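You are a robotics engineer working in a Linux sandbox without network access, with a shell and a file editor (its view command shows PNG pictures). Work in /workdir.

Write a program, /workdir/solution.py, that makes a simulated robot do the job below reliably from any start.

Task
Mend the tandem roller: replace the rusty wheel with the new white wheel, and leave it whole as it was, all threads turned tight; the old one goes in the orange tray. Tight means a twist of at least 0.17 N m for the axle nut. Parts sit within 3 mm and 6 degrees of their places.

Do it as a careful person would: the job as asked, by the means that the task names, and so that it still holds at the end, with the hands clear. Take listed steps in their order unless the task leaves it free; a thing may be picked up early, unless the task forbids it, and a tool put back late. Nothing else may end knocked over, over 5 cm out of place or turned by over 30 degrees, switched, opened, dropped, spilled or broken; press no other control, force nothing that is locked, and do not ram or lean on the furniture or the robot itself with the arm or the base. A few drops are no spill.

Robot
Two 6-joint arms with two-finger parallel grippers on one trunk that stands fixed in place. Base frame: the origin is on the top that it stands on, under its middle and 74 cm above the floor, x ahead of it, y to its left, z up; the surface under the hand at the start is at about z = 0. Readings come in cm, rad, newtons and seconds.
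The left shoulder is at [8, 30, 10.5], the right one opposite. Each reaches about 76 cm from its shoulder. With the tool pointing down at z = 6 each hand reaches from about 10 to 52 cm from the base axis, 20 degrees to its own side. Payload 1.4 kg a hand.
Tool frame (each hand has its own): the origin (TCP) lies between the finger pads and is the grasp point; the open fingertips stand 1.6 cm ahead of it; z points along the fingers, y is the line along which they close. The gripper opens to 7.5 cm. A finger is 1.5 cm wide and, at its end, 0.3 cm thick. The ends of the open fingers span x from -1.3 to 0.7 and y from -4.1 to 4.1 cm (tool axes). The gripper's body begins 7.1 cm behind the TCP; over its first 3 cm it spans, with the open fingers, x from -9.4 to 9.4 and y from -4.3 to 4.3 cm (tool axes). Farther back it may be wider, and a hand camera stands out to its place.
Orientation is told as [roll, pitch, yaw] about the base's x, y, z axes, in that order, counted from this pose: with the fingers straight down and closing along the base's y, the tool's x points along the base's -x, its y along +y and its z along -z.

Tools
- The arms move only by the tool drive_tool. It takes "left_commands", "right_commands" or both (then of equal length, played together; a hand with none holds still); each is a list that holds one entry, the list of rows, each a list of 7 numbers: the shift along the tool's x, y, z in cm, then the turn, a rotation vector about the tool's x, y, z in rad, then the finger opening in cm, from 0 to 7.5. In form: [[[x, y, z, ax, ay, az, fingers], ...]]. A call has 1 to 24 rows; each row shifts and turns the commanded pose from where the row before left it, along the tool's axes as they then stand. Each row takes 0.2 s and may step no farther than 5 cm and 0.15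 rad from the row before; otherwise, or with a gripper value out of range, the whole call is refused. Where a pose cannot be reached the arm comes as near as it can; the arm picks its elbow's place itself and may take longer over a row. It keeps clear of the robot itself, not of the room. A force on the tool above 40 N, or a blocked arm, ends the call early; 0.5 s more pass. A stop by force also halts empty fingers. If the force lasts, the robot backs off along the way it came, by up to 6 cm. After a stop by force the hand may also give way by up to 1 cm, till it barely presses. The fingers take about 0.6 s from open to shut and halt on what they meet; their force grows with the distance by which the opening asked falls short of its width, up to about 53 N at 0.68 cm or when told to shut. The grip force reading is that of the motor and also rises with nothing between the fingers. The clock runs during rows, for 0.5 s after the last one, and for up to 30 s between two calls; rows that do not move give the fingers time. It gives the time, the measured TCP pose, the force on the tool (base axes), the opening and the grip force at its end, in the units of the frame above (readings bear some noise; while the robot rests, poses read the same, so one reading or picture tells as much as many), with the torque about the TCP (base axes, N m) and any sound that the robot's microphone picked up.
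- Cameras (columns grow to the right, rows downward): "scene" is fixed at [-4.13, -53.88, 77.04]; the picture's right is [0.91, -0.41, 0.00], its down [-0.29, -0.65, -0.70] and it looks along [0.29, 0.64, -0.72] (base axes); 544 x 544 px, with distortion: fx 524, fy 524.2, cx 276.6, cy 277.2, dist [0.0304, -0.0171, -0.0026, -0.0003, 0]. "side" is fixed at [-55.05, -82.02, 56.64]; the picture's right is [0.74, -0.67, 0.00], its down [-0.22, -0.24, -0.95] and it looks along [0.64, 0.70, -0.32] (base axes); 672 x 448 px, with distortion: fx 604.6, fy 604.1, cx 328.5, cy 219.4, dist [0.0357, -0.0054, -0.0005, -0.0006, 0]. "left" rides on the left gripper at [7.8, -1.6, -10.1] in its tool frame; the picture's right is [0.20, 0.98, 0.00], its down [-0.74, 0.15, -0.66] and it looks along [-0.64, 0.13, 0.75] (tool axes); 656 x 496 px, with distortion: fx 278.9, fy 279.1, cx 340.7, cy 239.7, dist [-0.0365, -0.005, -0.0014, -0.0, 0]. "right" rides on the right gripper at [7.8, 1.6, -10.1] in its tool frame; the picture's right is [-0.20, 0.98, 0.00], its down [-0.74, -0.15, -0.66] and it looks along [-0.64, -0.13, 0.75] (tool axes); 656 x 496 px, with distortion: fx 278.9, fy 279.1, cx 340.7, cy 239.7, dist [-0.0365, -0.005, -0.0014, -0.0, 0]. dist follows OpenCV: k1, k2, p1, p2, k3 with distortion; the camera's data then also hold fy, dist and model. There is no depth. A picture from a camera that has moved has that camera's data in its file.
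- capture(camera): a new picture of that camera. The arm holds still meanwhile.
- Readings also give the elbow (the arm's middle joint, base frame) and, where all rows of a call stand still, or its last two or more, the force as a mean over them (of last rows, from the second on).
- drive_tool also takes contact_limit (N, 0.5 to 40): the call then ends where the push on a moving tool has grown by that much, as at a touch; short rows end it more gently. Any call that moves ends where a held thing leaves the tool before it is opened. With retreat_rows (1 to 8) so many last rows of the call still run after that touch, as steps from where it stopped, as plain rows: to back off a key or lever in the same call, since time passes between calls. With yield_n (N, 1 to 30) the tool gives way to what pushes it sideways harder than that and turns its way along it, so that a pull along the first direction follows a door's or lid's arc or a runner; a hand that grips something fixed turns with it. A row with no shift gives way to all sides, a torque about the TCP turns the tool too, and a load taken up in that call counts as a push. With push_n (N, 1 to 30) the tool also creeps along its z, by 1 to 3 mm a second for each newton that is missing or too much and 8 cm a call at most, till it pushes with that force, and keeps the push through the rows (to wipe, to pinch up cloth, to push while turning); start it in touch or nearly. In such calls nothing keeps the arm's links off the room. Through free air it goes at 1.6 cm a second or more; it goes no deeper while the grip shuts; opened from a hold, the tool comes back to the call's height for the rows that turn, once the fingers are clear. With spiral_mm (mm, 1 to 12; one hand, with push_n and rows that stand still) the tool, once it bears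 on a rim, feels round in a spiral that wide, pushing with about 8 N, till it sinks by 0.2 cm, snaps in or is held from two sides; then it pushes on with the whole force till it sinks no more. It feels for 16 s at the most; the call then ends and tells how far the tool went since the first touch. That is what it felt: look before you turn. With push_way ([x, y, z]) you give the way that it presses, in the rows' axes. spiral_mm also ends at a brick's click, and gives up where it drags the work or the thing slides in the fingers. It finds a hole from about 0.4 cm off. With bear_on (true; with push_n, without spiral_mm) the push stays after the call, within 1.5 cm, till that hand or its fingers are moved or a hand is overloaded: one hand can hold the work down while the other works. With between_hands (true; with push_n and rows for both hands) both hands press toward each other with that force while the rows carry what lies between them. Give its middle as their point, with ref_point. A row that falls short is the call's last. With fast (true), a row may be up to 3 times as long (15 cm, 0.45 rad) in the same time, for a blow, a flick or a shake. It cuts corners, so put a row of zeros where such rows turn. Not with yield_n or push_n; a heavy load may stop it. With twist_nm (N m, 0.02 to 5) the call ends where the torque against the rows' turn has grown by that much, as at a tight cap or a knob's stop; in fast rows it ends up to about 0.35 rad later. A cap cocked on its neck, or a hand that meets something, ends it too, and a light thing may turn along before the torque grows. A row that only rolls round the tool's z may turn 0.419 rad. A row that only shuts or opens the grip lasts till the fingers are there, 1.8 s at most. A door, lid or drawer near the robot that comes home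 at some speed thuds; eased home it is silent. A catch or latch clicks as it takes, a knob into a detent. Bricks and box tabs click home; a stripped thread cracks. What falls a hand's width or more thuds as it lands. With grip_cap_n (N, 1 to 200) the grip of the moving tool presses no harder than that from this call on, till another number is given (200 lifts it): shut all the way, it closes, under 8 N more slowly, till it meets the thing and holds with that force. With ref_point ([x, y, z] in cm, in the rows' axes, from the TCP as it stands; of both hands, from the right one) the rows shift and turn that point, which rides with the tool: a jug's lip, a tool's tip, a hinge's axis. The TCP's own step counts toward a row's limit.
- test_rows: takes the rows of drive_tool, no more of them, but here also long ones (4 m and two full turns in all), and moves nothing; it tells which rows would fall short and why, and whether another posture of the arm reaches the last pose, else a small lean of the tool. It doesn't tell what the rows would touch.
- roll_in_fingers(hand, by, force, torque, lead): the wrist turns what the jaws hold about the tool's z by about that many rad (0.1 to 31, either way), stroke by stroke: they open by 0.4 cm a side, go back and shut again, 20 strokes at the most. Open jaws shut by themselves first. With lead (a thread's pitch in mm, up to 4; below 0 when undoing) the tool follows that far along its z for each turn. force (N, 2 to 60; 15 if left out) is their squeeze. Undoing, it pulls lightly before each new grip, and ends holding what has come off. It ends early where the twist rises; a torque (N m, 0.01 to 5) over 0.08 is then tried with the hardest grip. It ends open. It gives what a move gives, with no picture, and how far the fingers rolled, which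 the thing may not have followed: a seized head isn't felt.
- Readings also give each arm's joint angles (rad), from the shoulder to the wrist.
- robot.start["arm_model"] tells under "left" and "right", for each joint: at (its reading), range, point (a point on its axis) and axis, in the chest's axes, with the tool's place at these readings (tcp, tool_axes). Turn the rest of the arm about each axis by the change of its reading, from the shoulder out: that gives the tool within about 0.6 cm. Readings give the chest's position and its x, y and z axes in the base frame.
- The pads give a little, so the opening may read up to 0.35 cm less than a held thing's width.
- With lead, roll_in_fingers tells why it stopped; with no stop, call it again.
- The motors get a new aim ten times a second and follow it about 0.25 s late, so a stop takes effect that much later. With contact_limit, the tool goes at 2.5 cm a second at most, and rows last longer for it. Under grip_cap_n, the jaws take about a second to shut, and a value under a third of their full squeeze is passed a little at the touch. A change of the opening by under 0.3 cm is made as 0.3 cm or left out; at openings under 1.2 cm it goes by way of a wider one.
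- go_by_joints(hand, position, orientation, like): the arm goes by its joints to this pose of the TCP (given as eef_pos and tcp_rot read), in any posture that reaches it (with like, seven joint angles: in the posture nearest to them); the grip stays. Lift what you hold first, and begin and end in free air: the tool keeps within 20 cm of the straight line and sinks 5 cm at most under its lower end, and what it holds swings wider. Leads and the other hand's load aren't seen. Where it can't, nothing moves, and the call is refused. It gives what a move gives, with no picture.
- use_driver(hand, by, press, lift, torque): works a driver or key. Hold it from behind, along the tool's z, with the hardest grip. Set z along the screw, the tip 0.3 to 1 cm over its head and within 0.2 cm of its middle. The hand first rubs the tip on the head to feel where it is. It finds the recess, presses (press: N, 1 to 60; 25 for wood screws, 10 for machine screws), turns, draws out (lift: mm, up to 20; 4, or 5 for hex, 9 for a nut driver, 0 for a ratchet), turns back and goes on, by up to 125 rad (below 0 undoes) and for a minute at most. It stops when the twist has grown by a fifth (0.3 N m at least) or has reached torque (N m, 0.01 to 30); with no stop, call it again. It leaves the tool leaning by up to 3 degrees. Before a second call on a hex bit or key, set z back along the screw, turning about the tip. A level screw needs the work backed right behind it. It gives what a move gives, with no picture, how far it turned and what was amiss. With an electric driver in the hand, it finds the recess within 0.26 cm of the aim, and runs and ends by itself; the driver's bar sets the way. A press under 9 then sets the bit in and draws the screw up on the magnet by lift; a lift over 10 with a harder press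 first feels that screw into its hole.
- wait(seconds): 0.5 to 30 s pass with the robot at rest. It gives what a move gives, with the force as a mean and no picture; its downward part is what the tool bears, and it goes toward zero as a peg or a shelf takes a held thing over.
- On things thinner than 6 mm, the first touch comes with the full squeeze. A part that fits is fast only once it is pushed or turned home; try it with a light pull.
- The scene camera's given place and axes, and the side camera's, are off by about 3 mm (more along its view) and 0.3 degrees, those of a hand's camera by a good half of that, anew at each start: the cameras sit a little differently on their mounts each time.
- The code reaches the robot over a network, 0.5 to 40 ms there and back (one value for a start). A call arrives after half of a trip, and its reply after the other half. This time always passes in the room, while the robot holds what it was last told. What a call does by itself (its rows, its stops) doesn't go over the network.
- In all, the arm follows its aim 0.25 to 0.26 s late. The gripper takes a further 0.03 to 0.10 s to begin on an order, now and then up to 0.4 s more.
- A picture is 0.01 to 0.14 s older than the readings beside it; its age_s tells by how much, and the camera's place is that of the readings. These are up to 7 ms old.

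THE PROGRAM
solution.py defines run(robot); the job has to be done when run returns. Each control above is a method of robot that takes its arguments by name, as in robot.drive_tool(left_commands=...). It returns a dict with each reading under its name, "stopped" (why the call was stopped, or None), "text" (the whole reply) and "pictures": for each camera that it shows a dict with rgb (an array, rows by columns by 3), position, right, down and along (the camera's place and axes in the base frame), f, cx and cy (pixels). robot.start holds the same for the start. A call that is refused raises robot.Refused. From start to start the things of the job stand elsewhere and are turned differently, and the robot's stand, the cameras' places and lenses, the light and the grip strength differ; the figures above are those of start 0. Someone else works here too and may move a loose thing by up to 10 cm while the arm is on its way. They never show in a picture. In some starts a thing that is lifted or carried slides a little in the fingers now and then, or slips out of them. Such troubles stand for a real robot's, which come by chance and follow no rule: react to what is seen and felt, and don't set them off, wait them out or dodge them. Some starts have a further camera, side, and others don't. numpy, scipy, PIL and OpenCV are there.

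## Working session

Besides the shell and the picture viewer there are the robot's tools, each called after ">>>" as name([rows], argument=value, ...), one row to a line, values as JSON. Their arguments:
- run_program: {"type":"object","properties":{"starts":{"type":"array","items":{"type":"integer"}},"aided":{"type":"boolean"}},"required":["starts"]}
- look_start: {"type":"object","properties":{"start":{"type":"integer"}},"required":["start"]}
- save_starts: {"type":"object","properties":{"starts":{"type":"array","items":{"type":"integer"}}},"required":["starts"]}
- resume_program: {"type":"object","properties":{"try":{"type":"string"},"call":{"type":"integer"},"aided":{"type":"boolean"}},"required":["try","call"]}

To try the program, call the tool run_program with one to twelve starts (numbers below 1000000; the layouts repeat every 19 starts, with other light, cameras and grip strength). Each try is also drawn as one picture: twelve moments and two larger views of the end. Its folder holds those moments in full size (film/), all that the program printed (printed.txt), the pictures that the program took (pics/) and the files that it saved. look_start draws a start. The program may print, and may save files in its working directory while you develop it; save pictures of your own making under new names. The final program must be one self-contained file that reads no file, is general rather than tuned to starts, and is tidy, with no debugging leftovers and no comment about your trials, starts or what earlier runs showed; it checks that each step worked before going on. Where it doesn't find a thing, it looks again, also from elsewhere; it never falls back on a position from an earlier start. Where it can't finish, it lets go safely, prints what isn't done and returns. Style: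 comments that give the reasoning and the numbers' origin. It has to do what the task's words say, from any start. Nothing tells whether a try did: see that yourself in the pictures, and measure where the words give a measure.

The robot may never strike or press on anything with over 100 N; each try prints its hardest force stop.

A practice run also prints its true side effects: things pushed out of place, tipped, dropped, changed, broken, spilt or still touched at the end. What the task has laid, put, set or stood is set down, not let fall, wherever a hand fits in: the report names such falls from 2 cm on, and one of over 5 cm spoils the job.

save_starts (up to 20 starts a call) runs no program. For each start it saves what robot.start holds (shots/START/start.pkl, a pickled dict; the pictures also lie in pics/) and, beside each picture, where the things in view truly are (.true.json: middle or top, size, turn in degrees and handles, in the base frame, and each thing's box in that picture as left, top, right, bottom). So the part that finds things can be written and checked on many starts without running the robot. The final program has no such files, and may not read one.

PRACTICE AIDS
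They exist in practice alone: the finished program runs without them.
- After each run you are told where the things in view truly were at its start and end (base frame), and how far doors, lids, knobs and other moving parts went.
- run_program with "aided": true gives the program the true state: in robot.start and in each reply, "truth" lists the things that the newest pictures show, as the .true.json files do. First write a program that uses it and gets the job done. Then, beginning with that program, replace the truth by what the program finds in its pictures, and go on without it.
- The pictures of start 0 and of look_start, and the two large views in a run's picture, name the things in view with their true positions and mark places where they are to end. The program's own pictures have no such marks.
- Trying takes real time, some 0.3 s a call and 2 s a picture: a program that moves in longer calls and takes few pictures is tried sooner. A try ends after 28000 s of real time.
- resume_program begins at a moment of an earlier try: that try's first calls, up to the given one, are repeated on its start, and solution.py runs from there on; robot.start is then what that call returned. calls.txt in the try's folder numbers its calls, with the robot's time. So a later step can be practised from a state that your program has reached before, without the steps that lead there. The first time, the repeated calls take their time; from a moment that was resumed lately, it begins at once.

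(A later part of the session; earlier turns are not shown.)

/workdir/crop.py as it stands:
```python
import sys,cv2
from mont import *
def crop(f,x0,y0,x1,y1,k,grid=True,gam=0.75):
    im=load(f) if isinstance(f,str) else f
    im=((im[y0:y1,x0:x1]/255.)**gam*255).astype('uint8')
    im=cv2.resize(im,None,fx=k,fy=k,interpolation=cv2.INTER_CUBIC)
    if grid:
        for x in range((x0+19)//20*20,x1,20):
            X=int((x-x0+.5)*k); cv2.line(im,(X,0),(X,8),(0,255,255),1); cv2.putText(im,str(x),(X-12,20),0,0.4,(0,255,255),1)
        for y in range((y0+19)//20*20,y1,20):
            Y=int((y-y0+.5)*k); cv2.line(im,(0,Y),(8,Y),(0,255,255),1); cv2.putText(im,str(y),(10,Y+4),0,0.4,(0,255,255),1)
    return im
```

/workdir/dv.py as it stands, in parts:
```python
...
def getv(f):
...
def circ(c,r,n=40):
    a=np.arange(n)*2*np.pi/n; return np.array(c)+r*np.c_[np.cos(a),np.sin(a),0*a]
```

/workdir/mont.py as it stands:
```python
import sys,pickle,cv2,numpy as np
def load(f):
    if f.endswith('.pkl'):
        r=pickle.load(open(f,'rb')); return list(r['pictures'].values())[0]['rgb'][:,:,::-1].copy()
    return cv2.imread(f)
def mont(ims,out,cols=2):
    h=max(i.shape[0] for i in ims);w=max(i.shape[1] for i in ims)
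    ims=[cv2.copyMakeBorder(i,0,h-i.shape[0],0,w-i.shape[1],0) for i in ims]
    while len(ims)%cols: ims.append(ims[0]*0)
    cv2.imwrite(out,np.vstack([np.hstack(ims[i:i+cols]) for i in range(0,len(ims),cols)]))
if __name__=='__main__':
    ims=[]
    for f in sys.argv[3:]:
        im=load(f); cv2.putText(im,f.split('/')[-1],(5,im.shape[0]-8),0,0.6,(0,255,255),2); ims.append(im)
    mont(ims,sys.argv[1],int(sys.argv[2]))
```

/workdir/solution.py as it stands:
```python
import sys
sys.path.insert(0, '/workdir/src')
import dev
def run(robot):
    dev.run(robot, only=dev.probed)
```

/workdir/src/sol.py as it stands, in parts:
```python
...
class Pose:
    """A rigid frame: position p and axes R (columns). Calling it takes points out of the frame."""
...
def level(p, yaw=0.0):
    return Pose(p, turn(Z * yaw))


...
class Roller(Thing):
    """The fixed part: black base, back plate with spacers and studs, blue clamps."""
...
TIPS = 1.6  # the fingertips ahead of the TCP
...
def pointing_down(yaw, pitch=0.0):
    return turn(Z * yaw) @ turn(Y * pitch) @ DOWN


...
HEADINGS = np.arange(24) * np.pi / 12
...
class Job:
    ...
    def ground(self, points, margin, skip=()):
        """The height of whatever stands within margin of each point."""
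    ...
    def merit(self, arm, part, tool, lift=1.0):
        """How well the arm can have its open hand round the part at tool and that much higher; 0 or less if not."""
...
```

>>> run_program(starts=[312,313,314,315,316,317], aided=true)

```text
start 312: the program ran to its end; ended at 780 s after 450 calls; force stops 0; side effects: none; picture: runs/038_start312/film.png
truly, at the start (base frame, cm): white wheel middle [32.8, 4.6, 2.4], turned -90.0 degrees; white wheel middle [22.0, 16.6, 0.8], turned 46.0 degrees; side plate middle [33.5, 1.0, 4.1], turned -90.0 degrees; axle nut middle [32.8, 4.6, 4.2], turned -90.0 degrees; axle nut middle [32.8, -2.6, 4.2], turned -90.0 degrees; rusty wheel middle [32.8, -2.6, 2.4], turned -90.0 degrees; orange tray top [32.8, -22.5, 0.4], turned -90.0 degrees; orange tray middle [32.8, -22.5, 1.5], turned -90.0 degrees; plate gasket middle [35.8, -43.5, 2.0], turned 0.0 degrees; parts board middle [33.8, -46.5, 0.9], turned -90.0 degrees; plate nut middle [22.0, -40.7, 1.5], turned -90.0 degrees; backplate middle [35.8, -50.7, 2.1], turned 0.0 degrees; plate nut middle [22.0, -46.3, 1.5], turned -90.0 degrees; leaflet middle [57.4, 6.4, 13.3], turned -97.0 degrees; thumb turn middle [22.0, -52.1, 1.9], turned -90.0 degrees; door offcut middle [37.8, -69.0, 3.2], turned -90.0 degrees
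truly, at the end (base frame, cm): white wheel middle [32.8, 4.6, 2.4], turned -90.0 degrees; white wheel middle [32.8, -2.6, 2.4], turned 137.0 degrees; side plate middle [33.5, 1.0, 4.1], turned -90.0 degrees; axle nut middle [32.8, 4.6, 4.2], turned -18.0 degrees; axle nut middle [32.8, -2.6, 4.2], turned 52.0 degrees; rusty wheel middle [32.8, -22.5, 1.2], turned -150.0 degrees; orange tray top [32.8, -22.5, 0.4], turned -90.0 degrees; orange tray middle [32.8, -22.5, 1.5], turned -90.0 degrees; plate gasket middle [35.8, -43.5, 2.0], turned 0.0 degrees; parts board middle [33.8, -46.5, 0.9], turned -90.0 degrees; plate nut middle [22.0, -40.7, 1.5], turned -90.0 degrees; backplate middle [35.8, -50.7, 2.1], turned 0.0 degrees; plate nut middle [22.0, -46.3, 1.5], turned -90.0 degrees; leaflet middle [57.4, 6.4, 13.3], turned -97.0 degrees; thumb turn middle [22.0, -52.1, 1.9], turned -90.0 degrees; door offcut middle [37.8, -69.0, 3.2], turned -90.0 degrees
done

start 313: the program ran to its end; ended at 776 s after 450 calls; force stops 0; side effects: none; picture: runs/038_start313/film.png
truly, at the start (base frame, cm): white wheel middle [32.8, 4.6, 2.4], turned -90.0 degrees; white wheel middle [23.2, 21.3, 0.8], turned 55.0 degrees; side plate middle [33.5, 1.0, 4.1], turned -90.0 degrees; axle nut middle [32.8, 4.6, 4.2], turned -90.0 degrees; axle nut middle [32.8, -2.6, 4.2], turned -90.0 degrees; rusty wheel middle [32.8, -2.6, 2.4], turned -90.0 degrees; orange tray top [32.8, -22.5, 0.4], turned -90.0 degrees; orange tray middle [32.8, -22.5, 1.5], turned -90.0 degrees; plate gasket middle [35.8, -43.5, 2.0], turned 0.0 degrees; parts board middle [33.8, -46.5, 0.9], turned -90.0 degrees; plate nut middle [22.0, -40.7, 1.5], turned -90.0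 degrees; backplate middle [35.8, -50.7, 2.1], turned 0.0 degrees; leaflet middle [53.0, -7.9, 13.3], turned -91.0 degrees; plate nut middle [22.0, -46.3, 1.5], turned -90.0 degrees; thumb turn middle [22.0, -52.1, 1.9], turned -90.0 degrees; door offcut middle [37.8, -69.0, 3.2], turned -90.0 degrees
truly, at the end (base frame, cm): white wheel middle [32.8, 4.6, 2.4], turned -90.0 degrees; white wheel middle [32.8, -2.6, 2.4], turned 114.0 degrees; side plate middle [33.5, 0.9, 4.1], turned -90.0 degrees; axle nut middle [32.8, 4.6, 4.2], turned -53.0 degrees; axle nut middle [32.8, -2.6, 4.2], turned 55.0 degrees; rusty wheel middle [32.5, -22.4, 1.2], turned -135.0 degrees; orange tray top [32.8, -22.5, 0.4], turned -90.0 degrees; orange tray middle [32.8, -22.5, 1.5], turned -90.0 degrees; plate gasket middle [35.8, -43.5, 2.0], turned 0.0 degrees; parts board middle [33.8, -46.5, 0.9], turned -90.0 degrees; backplate middle [35.8, -50.7, 2.1], turned 0.0 degrees; plate nut middle [22.0, -40.7, 1.5], turned -90.0 degrees; leaflet middle [53.0, -7.9, 13.3], turned -91.0 degrees; plate nut middle [22.0, -46.3, 1.5], turned -90.0 degrees; thumb turn middle [22.0, -52.1, 1.9], turned -90.0 degrees; door offcut middle [37.8, -69.0, 3.2], turned -90.0 degrees
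done

start 314: the program ran to its end; ended at 737 s after 475 calls; force stops 0; side effects: none; picture: runs/038_start314/film.png
truly, at the start (base frame, cm): white wheel middle [37.8, 9.6, 2.4], turned -90.0 degrees; white wheel middle [25.5, 11.7, 0.8], turned 63.0 degrees; side plate middle [38.5, 6.0, 4.1], turned -90.0 degrees; axle nut middle [37.8, 9.6, 4.2], turned -90.0 degrees; axle nut middle [37.8, 2.4, 4.2], turned -90.0 degrees; rusty wheel middle [37.8, 2.4, 2.4], turned -90.0 degrees; orange tray top [37.8, -17.5, 0.4], turned -90.0 degrees; plate gasket middle [40.8, -38.5, 2.0], turned 0.0 degrees; orange tray middle [37.8, -17.5, 1.5], turned -90.0 degrees; parts board middle [38.8, -41.5, 0.9], turned -90.0 degrees; plate nut middle [27.0, -35.7, 1.5], turned -90.0 degrees; backplate middle [40.8, -45.7, 2.1], turned 0.0 degrees; leaflet middle [56.1, 17.3, 13.3], turned -91.0 degrees; plate nut middle [27.0, -41.3, 1.5], turned -90.0 degrees; thumb turn middle [27.0, -47.1, 1.9], turned -90.0 degrees; door offcut middle [42.8, -64.0, 3.2], turned -90.0 degrees
truly, at the end (base frame, cm): white wheel middle [37.8, 9.6, 2.4], turned -90.0 degrees; white wheel middle [37.8, 2.4, 2.4], turned 167.0 degrees; side plate middle [38.5, 6.0, 4.1], turned -90.0 degrees; axle nut middle [37.8, 9.6, 4.2], turned -24.0 degrees; axle nut middle [37.8, 2.4, 4.2], turned 0.0 degrees; rusty wheel middle [37.9, -17.6, 1.2], turned -15.0 degrees; orange tray top [37.8, -17.5, 0.4], turned -90.0 degrees; plate gasket middle [40.8, -38.5, 2.0], turned 0.0 degrees; orange tray middle [37.8, -17.5, 1.5], turned -90.0 degrees; parts board middle [38.8, -41.5, 0.9], turned -90.0 degrees; plate nut middle [27.0, -35.7, 1.5], turned -90.0 degrees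; backplate middle [40.8, -45.7, 2.1], turned 0.0 degrees; leaflet middle [56.1, 17.3, 13.3], turned -91.0 degrees; plate nut middle [27.0, -41.3, 1.5], turned -90.0 degrees; thumb turn middle [27.0, -47.1, 1.9], turned -90.0 degrees; door offcut middle [42.8, -64.0, 3.2], turned -90.0 degrees
done

start 315: the program crashed; ended at 212 s after 144 calls; force stops 0; side effects: none; picture: runs/038_start315/film.png
truly, at the start (base frame, cm): white wheel middle [32.8, 14.6, 2.4], turned -90.0 degrees; white wheel middle [21.5, 8.7, 0.8], turned -63.0 degrees; side plate middle [33.5, 11.0, 4.1], turned -90.0 degrees; axle nut middle [32.8, 14.6, 4.2], turned -90.0 degrees; axle nut middle [32.8, 7.4, 4.2], turned -90.0 degrees; rusty wheel middle [32.8, 7.4, 2.4], turned -90.0 degrees; orange tray top [32.8, -12.5, 0.4], turned -90.0 degrees; plate gasket middle [35.8, -33.5, 2.0], turned 0.0 degrees; parts board middle [33.8, -36.5, 0.9], turned -90.0 degrees; backplate middle [35.8, -40.7, 2.1], turned 0.0 degrees; plate nut middle [22.0, -30.7, 1.5], turned -90.0 degrees; orange tray middle [32.8, -12.5, 1.5], turned -90.0 degrees; plate nut middle [22.0, -36.3, 1.5], turned -90.0 degrees; leaflet middle [55.9, 14.2, 13.3], turned -84.0 degrees; thumb turn middle [22.0, -42.1, 1.9], turned -90.0 degrees; door offcut middle [37.8, -59.0, 3.2], turned -90.0 degrees
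truly, at the end (base frame, cm): 
Trouble: the left hand stopped in row 17 (left hand): the held thing left the tool; the commanded pose is now the measur
Trouble: the axle nut is not between the fingers.
Trouble: the fingers do not fit round the axle nut as it lies.
Trouble: the fingers do not fit round the axle nut as it lies.
Traceback (most recent call last):
  File "solution.py", line 5, in run
    dev.run(robot, only=dev.probed)
    ~~~~~~~^^^^^^^^^^^^^^^^^^^^^^^^
  File "/workdir/src/dev.py", line 111, in run
    if callable(only): return only(job)
                              ~~~~^^^^^
  File "/workdir/src/dev.py", line 144, in probed
    job.persist(*step[1:])
    ~~~~~~~~~~~^^^^^^^^^^^
  File "/workdir/src/sol.py", line 1386, in persist
    return step(*args)
  File "/workdir/src/sol.py", line 1484, in unscrew
    self.search(nut, lambda: self.approach(nut, None))
    ~~~~~~~~~~~^^^^^^^^^^^^^^^^^^^^^^^^^^^^^^^^^^^^^^^
  File "/workdir/src/sol.py", line 1069, in search
    found, last, tried = thing.pose is not None and confirm(), thing.pose, []
                                                    ~~~~~~~^^
  File "/workdir/src/sol.py", line 1484, in <lambda>
    self.search(nut, lambda: self.approach(nut, None))
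                             ~~~~~~~~~~~~~^^^^^^^^^^^
  File "/workdir/src/sol.py", line 1158, in approach
    self.pull_clear(part)
    ~~~~~~~~~~~~~~~^^^^^^
  File "/workdir/src/sol.py", line 1200, in pull_clear
    arm = self.pinch(part, spots, [(yaw, 0) for yaw in yaws])
  File "/workdir/src/sol.py", line 1178, in pinch
    raise Trouble(f"the fingers do not fit round the {part.name} as it lies")
sol.Trouble: the fingers do not fit round the axle nut as it lies

start 316: the program ran to its end; ended at 768 s after 479 calls; force stops 0; side effects: none; picture: runs/038_start316/film.png
truly, at the start (base frame, cm): white wheel middle [32.8, 14.6, 2.4], turned -90.0 degrees; white wheel middle [17.8, 8.9, 0.8], turned 7.0 degrees; side plate middle [33.5, 11.0, 4.1], turned -90.0 degrees; axle nut middle [32.8, 14.6, 4.2], turned -90.0 degrees; axle nut middle [32.8, 7.4, 4.2], turned -90.0 degrees; rusty wheel middle [32.8, 7.4, 2.4], turned -90.0 degrees; orange tray top [32.8, -12.5, 0.4], turned -90.0 degrees; plate gasket middle [35.8, -33.5, 2.0], turned 0.0 degrees; leaflet middle [52.4, 20.5, 13.3], turned -75.0 degrees; parts board middle [33.8, -36.5, 0.9], turned -90.0 degrees; backplate middle [35.8, -40.7, 2.1], turned 0.0 degrees; plate nut middle [22.0, -30.7, 1.5], turned -90.0 degrees; orange tray middle [32.8, -12.5, 1.5], turned -90.0 degrees; plate nut middle [22.0, -36.3, 1.5], turned -90.0 degrees; thumb turn middle [22.0, -42.1, 1.9], turned -90.0 degrees; door offcut middle [37.8, -59.0, 3.2], turned -90.0 degrees
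truly, at the end (base frame, cm): white wheel middle [32.8, 14.6, 2.4], turned -90.0 degrees; white wheel middle [32.8, 7.4, 2.4], turned 7.0 degrees; side plate middle [33.5, 10.9, 4.1], turned -90.0 degrees; axle nut middle [32.8, 14.6, 4.2], turned -177.0 degrees; axle nut middle [32.8, 7.4, 4.2], turned 10.0 degrees; rusty wheel middle [33.0, -12.4, 1.2], turned 0.0 degrees; orange tray top [32.8, -12.5, 0.4], turned -90.0 degrees; plate gasket middle [35.8, -33.5, 2.0], turned 0.0 degrees; leaflet middle [52.4, 20.5, 13.3], turned -75.0 degrees; parts board middle [33.8, -36.5, 0.9], turned -90.0 degrees; backplate middle [35.8, -40.7, 2.1], turned 0.0 degrees; orange tray middle [32.8, -12.5, 1.5], turned -90.0 degrees; plate nut middle [22.0, -30.7, 1.5], turned -90.0 degrees; plate nut middle [22.0, -36.3, 1.5], turned -90.0 degrees; thumb turn middle [22.0, -42.1, 1.9], turned -90.0 degrees; door offcut middle [37.8, -59.0, 3.2], turned -90.0 degrees
Trouble: the left hand stopped in row 5 (left hand): the held thing left the tool; the commanded pose is now the measure
Trouble: the left hand stopped in row 10 (left hand): the held thing left the tool; the commanded pose is now the measur
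done

start 317: the program ran to its end; ended at 758 s after 447 calls; force stops 0; side effects: none; picture: runs/038_start317/film.png
truly, at the start (base frame, cm): white wheel middle [27.8, 4.6, 2.4], turned -90.0 degrees; white wheel middle [19.9, 23.0, 0.8], turned -100.0 degrees; side plate middle [28.5, 1.0, 4.1], turned -90.0 degrees; axle nut middle [27.8, 4.6, 4.2], turned -90.0 degrees; axle nut middle [27.8, -2.6, 4.2], turned -90.0 degrees; rusty wheel middle [27.8, -2.6, 2.4], turned -90.0 degrees; orange tray top [27.8, -22.5, 0.4], turned -90.0 degrees; orange tray middle [27.8, -22.5, 1.5], turned -90.0 degrees; plate gasket middle [30.8, -43.5, 2.0], turned 0.0 degrees; parts board middle [28.8, -46.5, 0.9], turned -90.0 degrees; backplate middle [30.8, -50.7, 2.1], turned 0.0 degrees; plate nut middle [17.0, -40.7, 1.5], turned -90.0 degrees; plate nut middle [17.0, -46.3, 1.5], turned -90.0 degrees; leaflet middle [51.3, -0.5, 13.3], turned -92.0 degrees; thumb turn middle [17.0, -52.1, 1.9], turned -90.0 degrees; door offcut middle [32.8, -69.0, 3.2], turned -90.0 degrees
truly, at the end (base frame, cm): white wheel middle [27.8, 4.6, 2.4], turned -90.0 degrees; white wheel middle [27.8, -2.6, 2.4], turned -175.0 degrees; side plate middle [28.6, 1.0, 4.1], turned -90.0 degrees; axle nut middle [27.8, 4.6, 4.2], turned 13.0 degrees; axle nut middle [27.8, -2.6, 4.2], turned -46.0 degrees; rusty wheel middle [27.7, -22.6, 1.2], turned -135.0 degrees; orange tray top [27.8, -22.5, 0.4], turned -90.0 degrees; orange tray middle [27.8, -22.5, 1.5], turned -90.0 degrees; plate gasket middle [30.8, -43.5, 2.0], turned 0.0 degrees; parts board middle [28.8, -46.5, 0.9], turned -90.0 degrees; backplate middle [30.8, -50.7, 2.1], turned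 0.0 degrees; plate nut middle [17.0, -40.7, 1.5], turned -90.0 degrees; leaflet middle [51.3, -0.5, 13.3], turned -92.0 degrees; plate nut middle [17.0, -46.3, 1.5], turned -90.0 degrees; thumb turn middle [17.0, -52.1, 1.9], turned -90.0 degrees; door offcut middle [32.8, -69.0, 3.2], turned -90.0 degrees
done
```

```bash
cd /workdir && grep -hE "PROBE|tighten (True|False)" runs/038_start*/log.txt | sed 's/np.float64//g' | cut -c1-400
```

```text
[40 34s] PROBE delivered way 1 friction -0.02 [(0.07, 0), (0.07, 1), (0.1, 2), (0.09, 2), (0.09, 3), (0.1, 4), (0.08, 5), (0.09, 6), (0.08, 7), (0.03, 8)]
[66 58s] PROBE delivered way -1 friction 0.06 [(0.03, 0), (0.02, -1), (0.06, -1), (0.09, -2), (0.09, -3), (0.11, -4)]
[331 570s] tighten True [0.   0.19 0.1  0.15 0.22 0.27 0.32]
[387 725s] tighten True [0.   0.25 0.3  0.33]
[419 750s] PROBE mine way 1 friction -0.05 [(0.08, 0), (0.12, 0), (0.19, 1), (0.21, 1), (0.21, 2), (0.17, 3), (0.2, 4), (0.15, 5), (0.13, 6), (0.14, 7), (0.11, 8)]
[447 774s] PROBE mine way -1 friction 0.03 [(0.12, 0), (0.19, 0), (0.25, 0), (0.31, -1), (0.38, -1), (0.36, -2), (0.4, -3), (0.4, -3), (0.43, -4)]
[36 24s] PROBE delivered way 1 friction -0.05 [(0.01, 0), (0.06, 0), (0.08, 1), (0.05, 2), (0.05, 3), (0.04, 4), (0.07, 5), (0.05, 6), (0.07, 7), (0.02, 7), (0.03, 8)]
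[62 49s] PROBE delivered way -1 friction 0.04 [(0.03, 0), (0.09, 0), (0.07, -1), (0.12, -2), (0.05, -3), (0.13, -4)]
[315 556s] tighten True [0.   0.21 0.18 0.13 0.15 0.27 0.26 0.35 0.36]
[384 717s] tighten True [0.   0.27 0.31]
[419 745s] PROBE mine way 1 friction -0.03 [(0.09, 1), (0.2, 1), (0.18, 1), (0.28, 2), (0.24, 2), (0.3, 4), (0.24, 4), (0.25, 5), (0.2, 6), (0.21, 7), (0.2, 8)]
[447 770s] PROBE mine way -1 friction 0.02 [(0.14, 0), (0.19, 0), (0.31, 0), (0.35, -1), (0.32, -1), (0.38, -2), (0.37, -3), (0.39, -3), (0.39, -4)]
[41 26s] PROBE delivered way 1 friction -0.06 [(-0.02, 0), (0.07, 0), (0.07, 1), (0.05, 2), (0.03, 3), (0.01, 3), (0.02, 4), (0.03, 5), (0.04, 6), (0.04, 7), (0.04, 7), (0.01, 8)]
[61 40s] PROBE delivered way -1 friction 0.05 [(0.08, 0), (0.08, -1), (0.06, -2), (0.13, -3), (0.11, -4)]
[341 546s] tighten True [0.   0.19 0.29 0.3 ]
[402 686s] tighten True [0.   0.33 0.36]
[436 708s] PROBE mine way 1 friction -0.01 [(0.09, 0), (0.16, 0), (0.24, 1), (0.24, 1), (0.25, 2), (0.23, 3), (0.2, 4), (0.18, 5), (0.24, 6), (0.15, 7), (0.17, 7), (0.12, 8)]
[472 731s] PROBE mine way -1 friction 0.01 [(0.15, 0), (0.24, 0), (0.36, 0), (0.36, -1), (0.42, -1), (0.4, -1), (0.43, -2), (0.46, -2), (0.46, -3), (0.41, -3), (0.44, -4)]
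[38 28s] PROBE delivered way 1 friction -0.04 [(0.06, 0), (0.06, 1), (0.08, 2), (0.05, 3), (0.06, 3), (0.04, 4), (-0.0, 5), (0.02, 6), (0.06, 7), (0.03, 8)]
[57 42s] PROBE delivered way -1 friction 0.02 [(0.1, -1), (0.11, -1), (0.11, -2), (0.09, -3), (0.1, -4)]
[37 23s] PROBE delivered way 1 friction -0.04 [(-0.01, 0), (0.07, 0), (0.11, 1), (0.05, 2), (0.06, 3), (0.05, 4), (0.02, 5), (0.03, 5), (0.06, 6), (0.07, 7), (0.06, 8)]
[55 36s] PROBE delivered way -1 friction 0.07 [(0.06, 0), (0.06, -1), (0.05, -2), (0.08, -3), (0.1, -4)]
[341 567s] tighten True [0.   0.15 0.18 0.3  0.32]
[395 714s] tighten True [0.   0.14 0.16 0.24 0.31 0.42]
[425 733s] PROBE mine way 1 friction -0.03 [(0.07, 0), (0.13, 0), (0.22, 1), (0.2, 1), (0.19, 2), (0.17, 3), (0.17, 4), (0.21, 5), (0.15, 6), (0.18, 7), (0.13, 8)]
[476 763s] PROBE mine way -1 friction 0.02 [(0.08, 0), (0.12, 0), (0.2, 0), (0.21, -1), (0.19, -1), (0.23, -1), (0.15, -1), (0.15, -1), (0.13, -1), (0.11, -1), (0.15, -1), (0.17, -1), (0.25, -1), (0.25, -1), (0.28, -1), (0.32, -2), (0.29, -2), (0.34, -2), (0.38, -3), (0.43, -3), (0.46, -4)]
[33 23s] PROBE delivered way 1 friction -0.05 [(0.09, 0), (0.07, 1), (0.1, 2), (0.06, 3), (0.01, 4), (0.06, 5), (0.06, 6), (0.01, 7), (0.01, 8)]
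[59 48s] PROBE delivered way -1 friction 0.04 [(0.05, 0), (0.09, -1), (0.11, -1), (0.1, -2), (0.07, -3), (0.09, -4)]
[300 543s] tighten True [0.   0.13 0.17 0.31 0.3 ]
[362 691s] tighten True [0.   0.15 0.21 0.28 0.28]
[394 717s] PROBE mine way 1 friction -0.02 [(0.07, 0), (0.19, 0), (0.21, 1), (0.27, 1), (0.24, 2), (0.23, 3), (0.22, 4), (0.22, 5), (0.2, 6), (0.19, 7), (0.16, 8)]
[444 751s] PROBE mine way -1 friction 0.07 [(0.01, 0), (0.14, 0), (0.19, -1), (0.17, -1), (0.16, -1), (0.16, -1), (0.17, -1), (0.08, -1), (0.09, -2), (0.13, -2), (0.13, -2), (0.12, -2), (0.14, -2), (0.17, -2), (0.16, -2), (0.2, -3), (0.26, -3), (0.29, -3), (0.22, -3), (0.31, -4)]
```

```bash
cd /workdir && grep -n "" runs/038_start315/log.txt | sed -n '45,150p' | cut -d: -f2- | grep -v "travel" | cut -c1-215 | head -70; grep -B3 "PRINT Trouble" runs/038_start316/log.txt | cut -c1-215
```

```text
[75 76s]    height axle nut 56 1.0 [-0.01  3.64  3.71] tilt 0.0 yaw 0.0  true [0.  3.6 3.7] tilt 0 yaw 35.0
[76 81s]    roll 238 [-0.16  3.61  5.64] yaw 87 tilt 0.2 w 2.26 g 49.8 F [2.5, -0.4, 1.2] T -0.08 true [0.  3.6 3.8] tilt 0 yaw -87.0
[77 86s]    roll -235 [-0.25  3.69  5.63] yaw -147 tilt 0.3 w 3.76 g 0.0 F [2.3, -2.2, 1.3] T 0.06 true [0.  3.6 3.8] tilt 0 yaw -86.0
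[78 87s]    settle 0.93 calls 1
[79 91s]    roll 238 [-0.14  3.65  5.62] yaw 89 tilt 0.3 w 2.27 g 51.0 F [2.8, -1.2, 1.7] T -0.07 true [0.  3.6 3.9] tilt 0 yaw 151.0
[80 96s]    roll -237 [-0.19  3.71  5.77] yaw -147 tilt 0.2 w 3.78 g 0.0 F [2.9, -2.2, -0.2] T 0.03 true [0.  3.6 3.9] tilt 0 yaw 151.0
[81 100s]    roll 238 [-0.13  3.6   5.78] yaw 90 tilt 0.1 w 2.27 g 50.9 F [3.9, -0.2, -0.7] T -0.05 true [0.  3.6 3.9] tilt 0 yaw 29.0
[82 105s]    roll -238 [-0.27  3.67  5.84] yaw -147 tilt 0.2 w 3.78 g 0.1 F [1.5, -2.3, 0.2] T 0.06 true [0.  3.6 3.9] tilt 0 yaw 29.0
[83 106s]    settle 0.21 calls 1
[84 106s] look left 138 0.95 corr [0.02 0.   0.03] [0. 0. 0.] at [-0.02  3.63  5.84] yaw -150 tilt 0.2 w 3.78
[84 106s]    height axle nut 56 1.0 [-0.01  3.63  3.9 ] tilt 0.0 yaw 0.0  true [0.  3.6 3.9] tilt 0 yaw 29.0
[85 111s]    roll 238 [-0.1   3.55  5.86] yaw 86 tilt 0.2 w 2.27 g 50.6 F [3.0, -2.0, 0.6] T -0.05 true [0.  3.6 4. ] tilt 0 yaw -94.0
[86 115s]    roll -234 [-0.17  3.74  5.85] yaw -147 tilt 0.1 w 3.78 g 0.1 F [3.0, -3.7, 0.5] T 0.0 true [0.  3.6 4. ] tilt 0 yaw -93.0
[87 120s]    roll 238 [-0.18  3.58  5.94] yaw 90 tilt 0.7 w 2.26 g 49.4 F [2.0, -1.5, -6.8] T -0.06 true [0.  3.6 4.1] tilt 0 yaw 143.0
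[88 125s]    roll -238 [-0.17  3.75  5.82] yaw -147 tilt 0.2 w 3.76 g 0.0 F [2.0, -2.6, 0.3] T 0.07 true [0.  3.6 4.1] tilt 0 yaw 143.0
[89 130s]    roll 238 [-0.13  3.63  5.88] yaw 90 tilt 0.7 w 2.24 g 49.1 F [2.0, -0.5, -7.0] T -0.07 true [0.  3.6 4.1] tilt 0 yaw 18.0
[90 135s]    roll -238 [-0.05  3.77  6.  ] yaw -147 tilt 0.2 w 3.83 g 0.0 F [1.8, -2.4, 0.4] T 0.0 true [0.  3.6 4.1] tilt 0 yaw 17.0
[91 135s] look left 135 0.96 corr [ 0.01  0.01 -0.  ] [-0.1 -0.   0.2] at [-0.04  3.78  6.  ] yaw -147 tilt 0.3 w 3.83
[91 135s]    height axle nut 56 1.0 [-0.02  3.63  4.08] tilt 0.0 yaw 0.0  true [0.  3.6 4.1] tilt 0 yaw 17.0
[92 140s]    roll 238 [-0.15  3.41  6.06] yaw 91 tilt 0.8 w 2.24 g 45.0 F [0.9, 0.4, -6.3] T -0.07 true [0.  3.6 4.2] tilt 0 yaw -104.0
[93 145s]    roll -238 [0.   3.72 6.  ] yaw -147 tilt 0.0 w 3.83 g 0.0 F [3.0, -2.7, -0.7] T 0.0 true [0.  3.6 4.2] tilt 0 yaw -104.0
[94 150s]    roll 238 [-0.28  3.64  6.57] yaw 90 tilt 0.5 w 2.22 g 56.2 F [-0.2, 0.6, -3.2] T -0.02 true [-0.2  3.8  4.8] tilt 1 yaw 134.0
[96 151s] look left 71 1.0 corr [ 0.11  0.1  -0.08] [ 0.3 -0.1 -0.3] at [-0.35  3.85  7.38] yaw 90 tilt 0.4 w 2.22
[96 151s]    held axle nut 51 0.88 [-0.36  3.89  5.59] tilt 0.2 yaw 90.3 [-0.03  0.    1.79] x [-0.19  0.   -0.05 -0.    0.01  0.  ] true [-0.3  3.9  5.7] tilt 1 yaw 134.0
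[97 151s] overview scene
[98 151s] look left 72 1.0 corr [ 0.03 -0.03  0.13] [ 0.1 -0.   0. ] at [-0.33  3.83  7.52] yaw 90 tilt 0.4 w 2.22
[98 151s] spot axle nut [-8.95  3.88  0.  ]
[98 151s] go left [-8.98  3.91  1.79] -45 tilt 0
[99 155s] !! ['stopped in row 17 (left hand): the held thing left the tool; the commanded pose is now the measured one']
[100 156s] PRINT Trouble: the left hand stopped in row 17 (left hand): the held thing left the tool; the commanded pose is now the measured one.
[100 156s] RECOVER left axle nut
[102 157s]    jaws 3.8 [-6.43  3.97  5.25] yaw -4 tilt 0.3 w 3.83 g 0.1 F [-0.1, -0.3, 0.0] T 0.01
[103 159s] go left [-8.81  5.75  9.  ] -37 tilt 0
[105 161s] look left 66 0.92 corr [0.03 0.   0.04] [-0.1 -0.1  0.3] at [-8.77  5.75  9.1 ] yaw -37 tilt 0.2 w 7.5
[105 161s]    NOT1 axle nut 7 0.12 [-5.65  3.99  0.01] tilt 0.2 yaw -3.9 0.0 true [-3.2  2.2  1.2] tilt 180 yaw 90.0
[105 161s]    NOT5 axle nut 39 0.59 [-3.51  2.41  1.31] tilt 0.3 yaw -0.0 1.0 true [-3.2  2.2  1.2] tilt 180 yaw 90.0
[105 161s]    seen125 axle nut 63 0.95 [-3.12  2.19  2.41] tilt 176.8 yaw 180.0 1.0 true [-3.2  2.2  1.2] tilt 180 yaw 90.0
[105 161s] go left [-3.3   2.25  3.72] -150 tilt 0
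[107 168s] look left 119 0.98 corr [-0.14 -0.02 -0.15] [-0.   0.1 -0.4] at [-3.34  2.33  6.73] yaw -150 tilt 0.1 w 3.8
[107 168s]    seen1 axle nut 43 0.77 [-3.1   2.35  2.71] tilt 177.3 yaw 179.9 0.77 true [-3.2  2.2  1.2] tilt 180 yaw 90.0
[107 168s]    NOT5 axle nut 29 0.52 [-3.26  2.21  1.01] tilt 0.2 yaw 180.0 0.88 true [-3.2  2.2  1.2] tilt 180 yaw 90.0
[107 168s]    seen125 axle nut 43 0.77 [-3.21  2.24  2.43] tilt 178.0 yaw 0.0 0.79 true [-3.2  2.2  1.2] tilt 180 yaw 90.0
[107 168s] go left [-3.48  2.31  3.71] 0 tilt 14
[110 178s] look left 120 0.88 corr [-0.09 -0.06  0.09] [ 0.   0.  -0.3] at [-3.63  2.32  7.19] yaw 0 tilt 14.0 w 3.8
[110 178s]    seen1 axle nut 55 0.83 [-3.2   2.27  2.48] tilt 177.4 yaw 179.9 1.0 true [-3.2  2.2  1.2] tilt 180 yaw 90.0
[110 178s]    seen2 axle nut 48 0.73 [-3.22  2.23  0.85] tilt 0.4 yaw 179.9 1.0 true [-3.2  2.2  1.2] tilt 180 yaw 90.0
[110 178s] go left [-4.29  2.21  3.17] 0 tilt 37
[112 180s] look left 97 0.77 corr [ 0.08  0.16 -0.09] [ 0.2 -0.   0.2] at [-4.21  2.41  6.9 ] yaw 0 tilt 36.6 w 3.8
[115 183s]    settle 0.93 calls 2
[116 185s]    jaws 1.4 [-4.29  1.97  3.76] yaw 0 tilt 38.3 w 1.4 g 0.1 F [0.0, -0.9, 1.0] T -0.04
[116 185s] PRINT Trouble: the axle nut is not between the fingers.
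[116 185s] RECOVER left axle nut
[118 186s]    jaws 3.8 [-4.32  1.93  3.77] yaw 0 tilt 38.3 w 3.8 g 0.1 F [-0.7, 0.0, 0.7] T 0.02
[119 187s] go left [-5.78  3.95  9.  ] -36 tilt 0
[122 192s] look left 94 0.93 corr [ 0.07 -0.13  0.1 ] [-0.  -0.3  0.1] at [-5.7   3.89  9.1 ] yaw -36 tilt 0.4 w 7.5
[122 192s]    NOT1 axle nut 30 0.54 [-3.19  1.88  1.23] tilt 0.1 yaw 179.8 1.0 
[122 192s]    NOT5 axle nut 30 0.54 [-3.19  1.88  1.23] tilt 0.1 yaw 179.8 1.0 
[122 192s]    seen125 axle nut 52 0.93 [-2.99  1.75  2.48] tilt 178.6 yaw 180.0 1.0 
[122 192s] go left [-5.5   3.58  9.  ] -36 tilt 0
[124 195s] look left 94 0.93 corr [ 0.05  0.07 -0.02] [ 0.1 -0.   0.3] at [-5.55  3.68  9.07] yaw -36 tilt 0.2 w 7.5
[124 195s]    seen1 axle nut 52 0.93 [-2.96  1.75  2.42] tilt 178.7 yaw 180.0 1.0 
[124 195s]    seen5 axle nut 39 0.7 [-2.97  1.76  0.77] tilt 0.3 yaw 180.0 1.0 
[124 195s] PRINT Trouble: the fingers do not fit round the axle nut as it lies.
[124 195s] RECOVER left None
[126 197s]    jaws 7.5 [-5.48  3.68  9.05] yaw -36 tilt 0.3 w 7.5 g 0.1 F [-0.3, -0.2, 0.3] T 0.03
[126 197s] go left [-5.51  3.59  9.  ] -36 tilt 0
[128 198s] look left 94 0.93 corr [ 0.02  0.03 -0.  ] [0.1 0.  0. ] at [-5.54  3.66  8.93] yaw -36 tilt 0.3 w 7.5
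[128 198s]    seen1 axle nut 53 0.95 [-3.02  1.76  2.51] tilt 178.9 yaw 180.0 1.0 
[128 198s]    seen5 axle nut 39 0.7 [-3.05  1.76  0.9 ] tilt 0.0 yaw 180.0 1.0 
[128 198s] go left [-5.5   3.57  9.  ] -36 tilt 0
[250 382s]    held axle nut 53 0.95 [-9.57  3.79  1.43] tilt 0.9 yaw -45.2 [-0.08  0.    1.94] x [-0.04  0.    0.05 -0.   -0.01 -0.  ] true [-9.6  3.9  1.4] tilt 1 yaw -2.0
[250 382s] go left [-0.05  3.63  6.14] -30 tilt 1
[251 384s] !! ['stopped in row 5 (left hand): the held thing left the tool; the commanded pose is now the measured one']
[252 384s] PRINT Trouble: the left hand stopped in row 5 (left hand): the held thing left the tool; the commanded pose is now the measured one.
--
[350 577s]    held axle nut 54 0.96 [-9.74 -6.54  1.08] tilt 0.4 yaw -60.2 [-0.12  0.    1.94] x [-0.03  0.    0.06 -0.    0.    0.  ] true [-9.7 -6.6  0.9] tilt 1 yaw -16.0
[350 577s] go left [-0.12 -3.57  6.14] -15 tilt 0
[351 580s] !! ['stopped in row 10 (left hand): the held thing left the tool; the commanded pose is now the measured one']
[352 581s] PRINT Trouble: the left hand stopped in row 10 (left hand): the held thing left the tool; the commanded pose is now the measured one.
```

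```bash
cd /workdir && cat > tmp/cover.py <<'E'
import sys; sys.path.insert(0,'/workdir')
from dv import *
import sol,glob,itertools
Roller.base.top=1.2
v=getv(sys.argv[1]); j=v.job; part=j.nuts[1]
for a in j.arms: a.mishaps=[]; a.part=None
O=j.roller.pose; print(O.p)
def feas(p,zs,pitches,play,offs):
    part.play=play
    for z in zs:
      for pitch in pitches:
        for yaw in HEADINGS:
          for o in offs:
            tool=Pose(p+Z*z,pointing_down(yaw,pitch))*Pose(-TIPS*Z+X*o)
            if any(j.merit(a,part,tool)>0 for a in j.arms): return True
    return False
sets=[((.3,),(0,),1.4,(0,)),((.3,),(.25,-.25),1.4,(0,)),((.3,.6),(0,.25,-.25),.8,(0,)),((.3,.6),(0,.25,-.25),.8,(.35,-.35))]
for x in np.arange(-6.1,-2,.5):
    s=''
    for y in np.arange(-9,9.1,.75):
        p=O((x,y,0)); part.pose=level(p); g=j.ground(p,0,[part]); p=p+Z*g
        if (j.ground(p+circ((0,0,0),1.15,16),0,[part])>g+.4).any() : s+='#'; continue
        s+=next((c for c,k in zip('.123',sets) if feas(p,*k)),'X')
    print(f'{x:5.1f}',s)
E
python tmp/cover.py runs/038_start315/v0124_left.pkl & python tmp/cover.py $(ls runs/038_start314/v00[89]*_left.pkl | head -1) > tmp/o2; wait; cat tmp/o2
```

```text
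[32.93 10.58  0.  ]
 -6.1 .........................
 -5.6 #########################
 -5.1 #########################
 -4.6 #########################
 -4.1 .........................
 -3.6 ..................1111...
 -3.1 .....#####..1..#####211..
 -2.6 ....#######233#######X1..
 -2.1 ################...######
[37.59  5.84  0.  ]
 -6.1 .........................
 -5.6 #########################
 -5.1 #########################
 -4.6 #########################
 -4.1 .........................
 -3.6 .....................1...
 -3.1 .....#####..222#####.11..
 -2.6 ....#######23X#######11..
 -2.1 ################...######
```

```bash
cd /workdir && cp tmp/solution_037.py solution.py && wc -l src/p/* && cat final.sh build.sh && cat ed.py
```

```text
   99 src/p/1_geometry.py
  306 src/p/2_vision.py
  127 src/p/3_things.py
  306 src/p/4_arm.py
  818 src/p/5_job.py
 1656 total
cd /workdir; cat src/p/[1-5]_*.py | grep -v '# DEV$' > solution.py
cd /workdir; cat src/p/[1-5]_*.py > src/sol.py
cat > solution.py <<EOT
import sys
sys.path.insert(0, '/workdir/src')
import dev
def run(robot):
    dev.run(robot, $1)
EOT
def rep(f,a,b):
    import glob
    p=glob.glob('/workdir/src/p/%s_*.py'%f)[0] if len(str(f))==1 else f
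    s=open(p).read(); assert s.count(a)==1,(f,s.count(a),a); open(p,'w').write(s.replace(a,b))
def between(f,a,b,new):
    import glob
    p=glob.glob('/workdir/src/p/%s_*.py'%f)[0] if len(str(f))==1 else f
    s=open(p).read(); assert s.count(a)==1,(f,s.count(a),a); i=s.index(a); j=s.index(b,i+1) if b else len(s); open(p,'w').write(s[:i]+new+s[j:])
```

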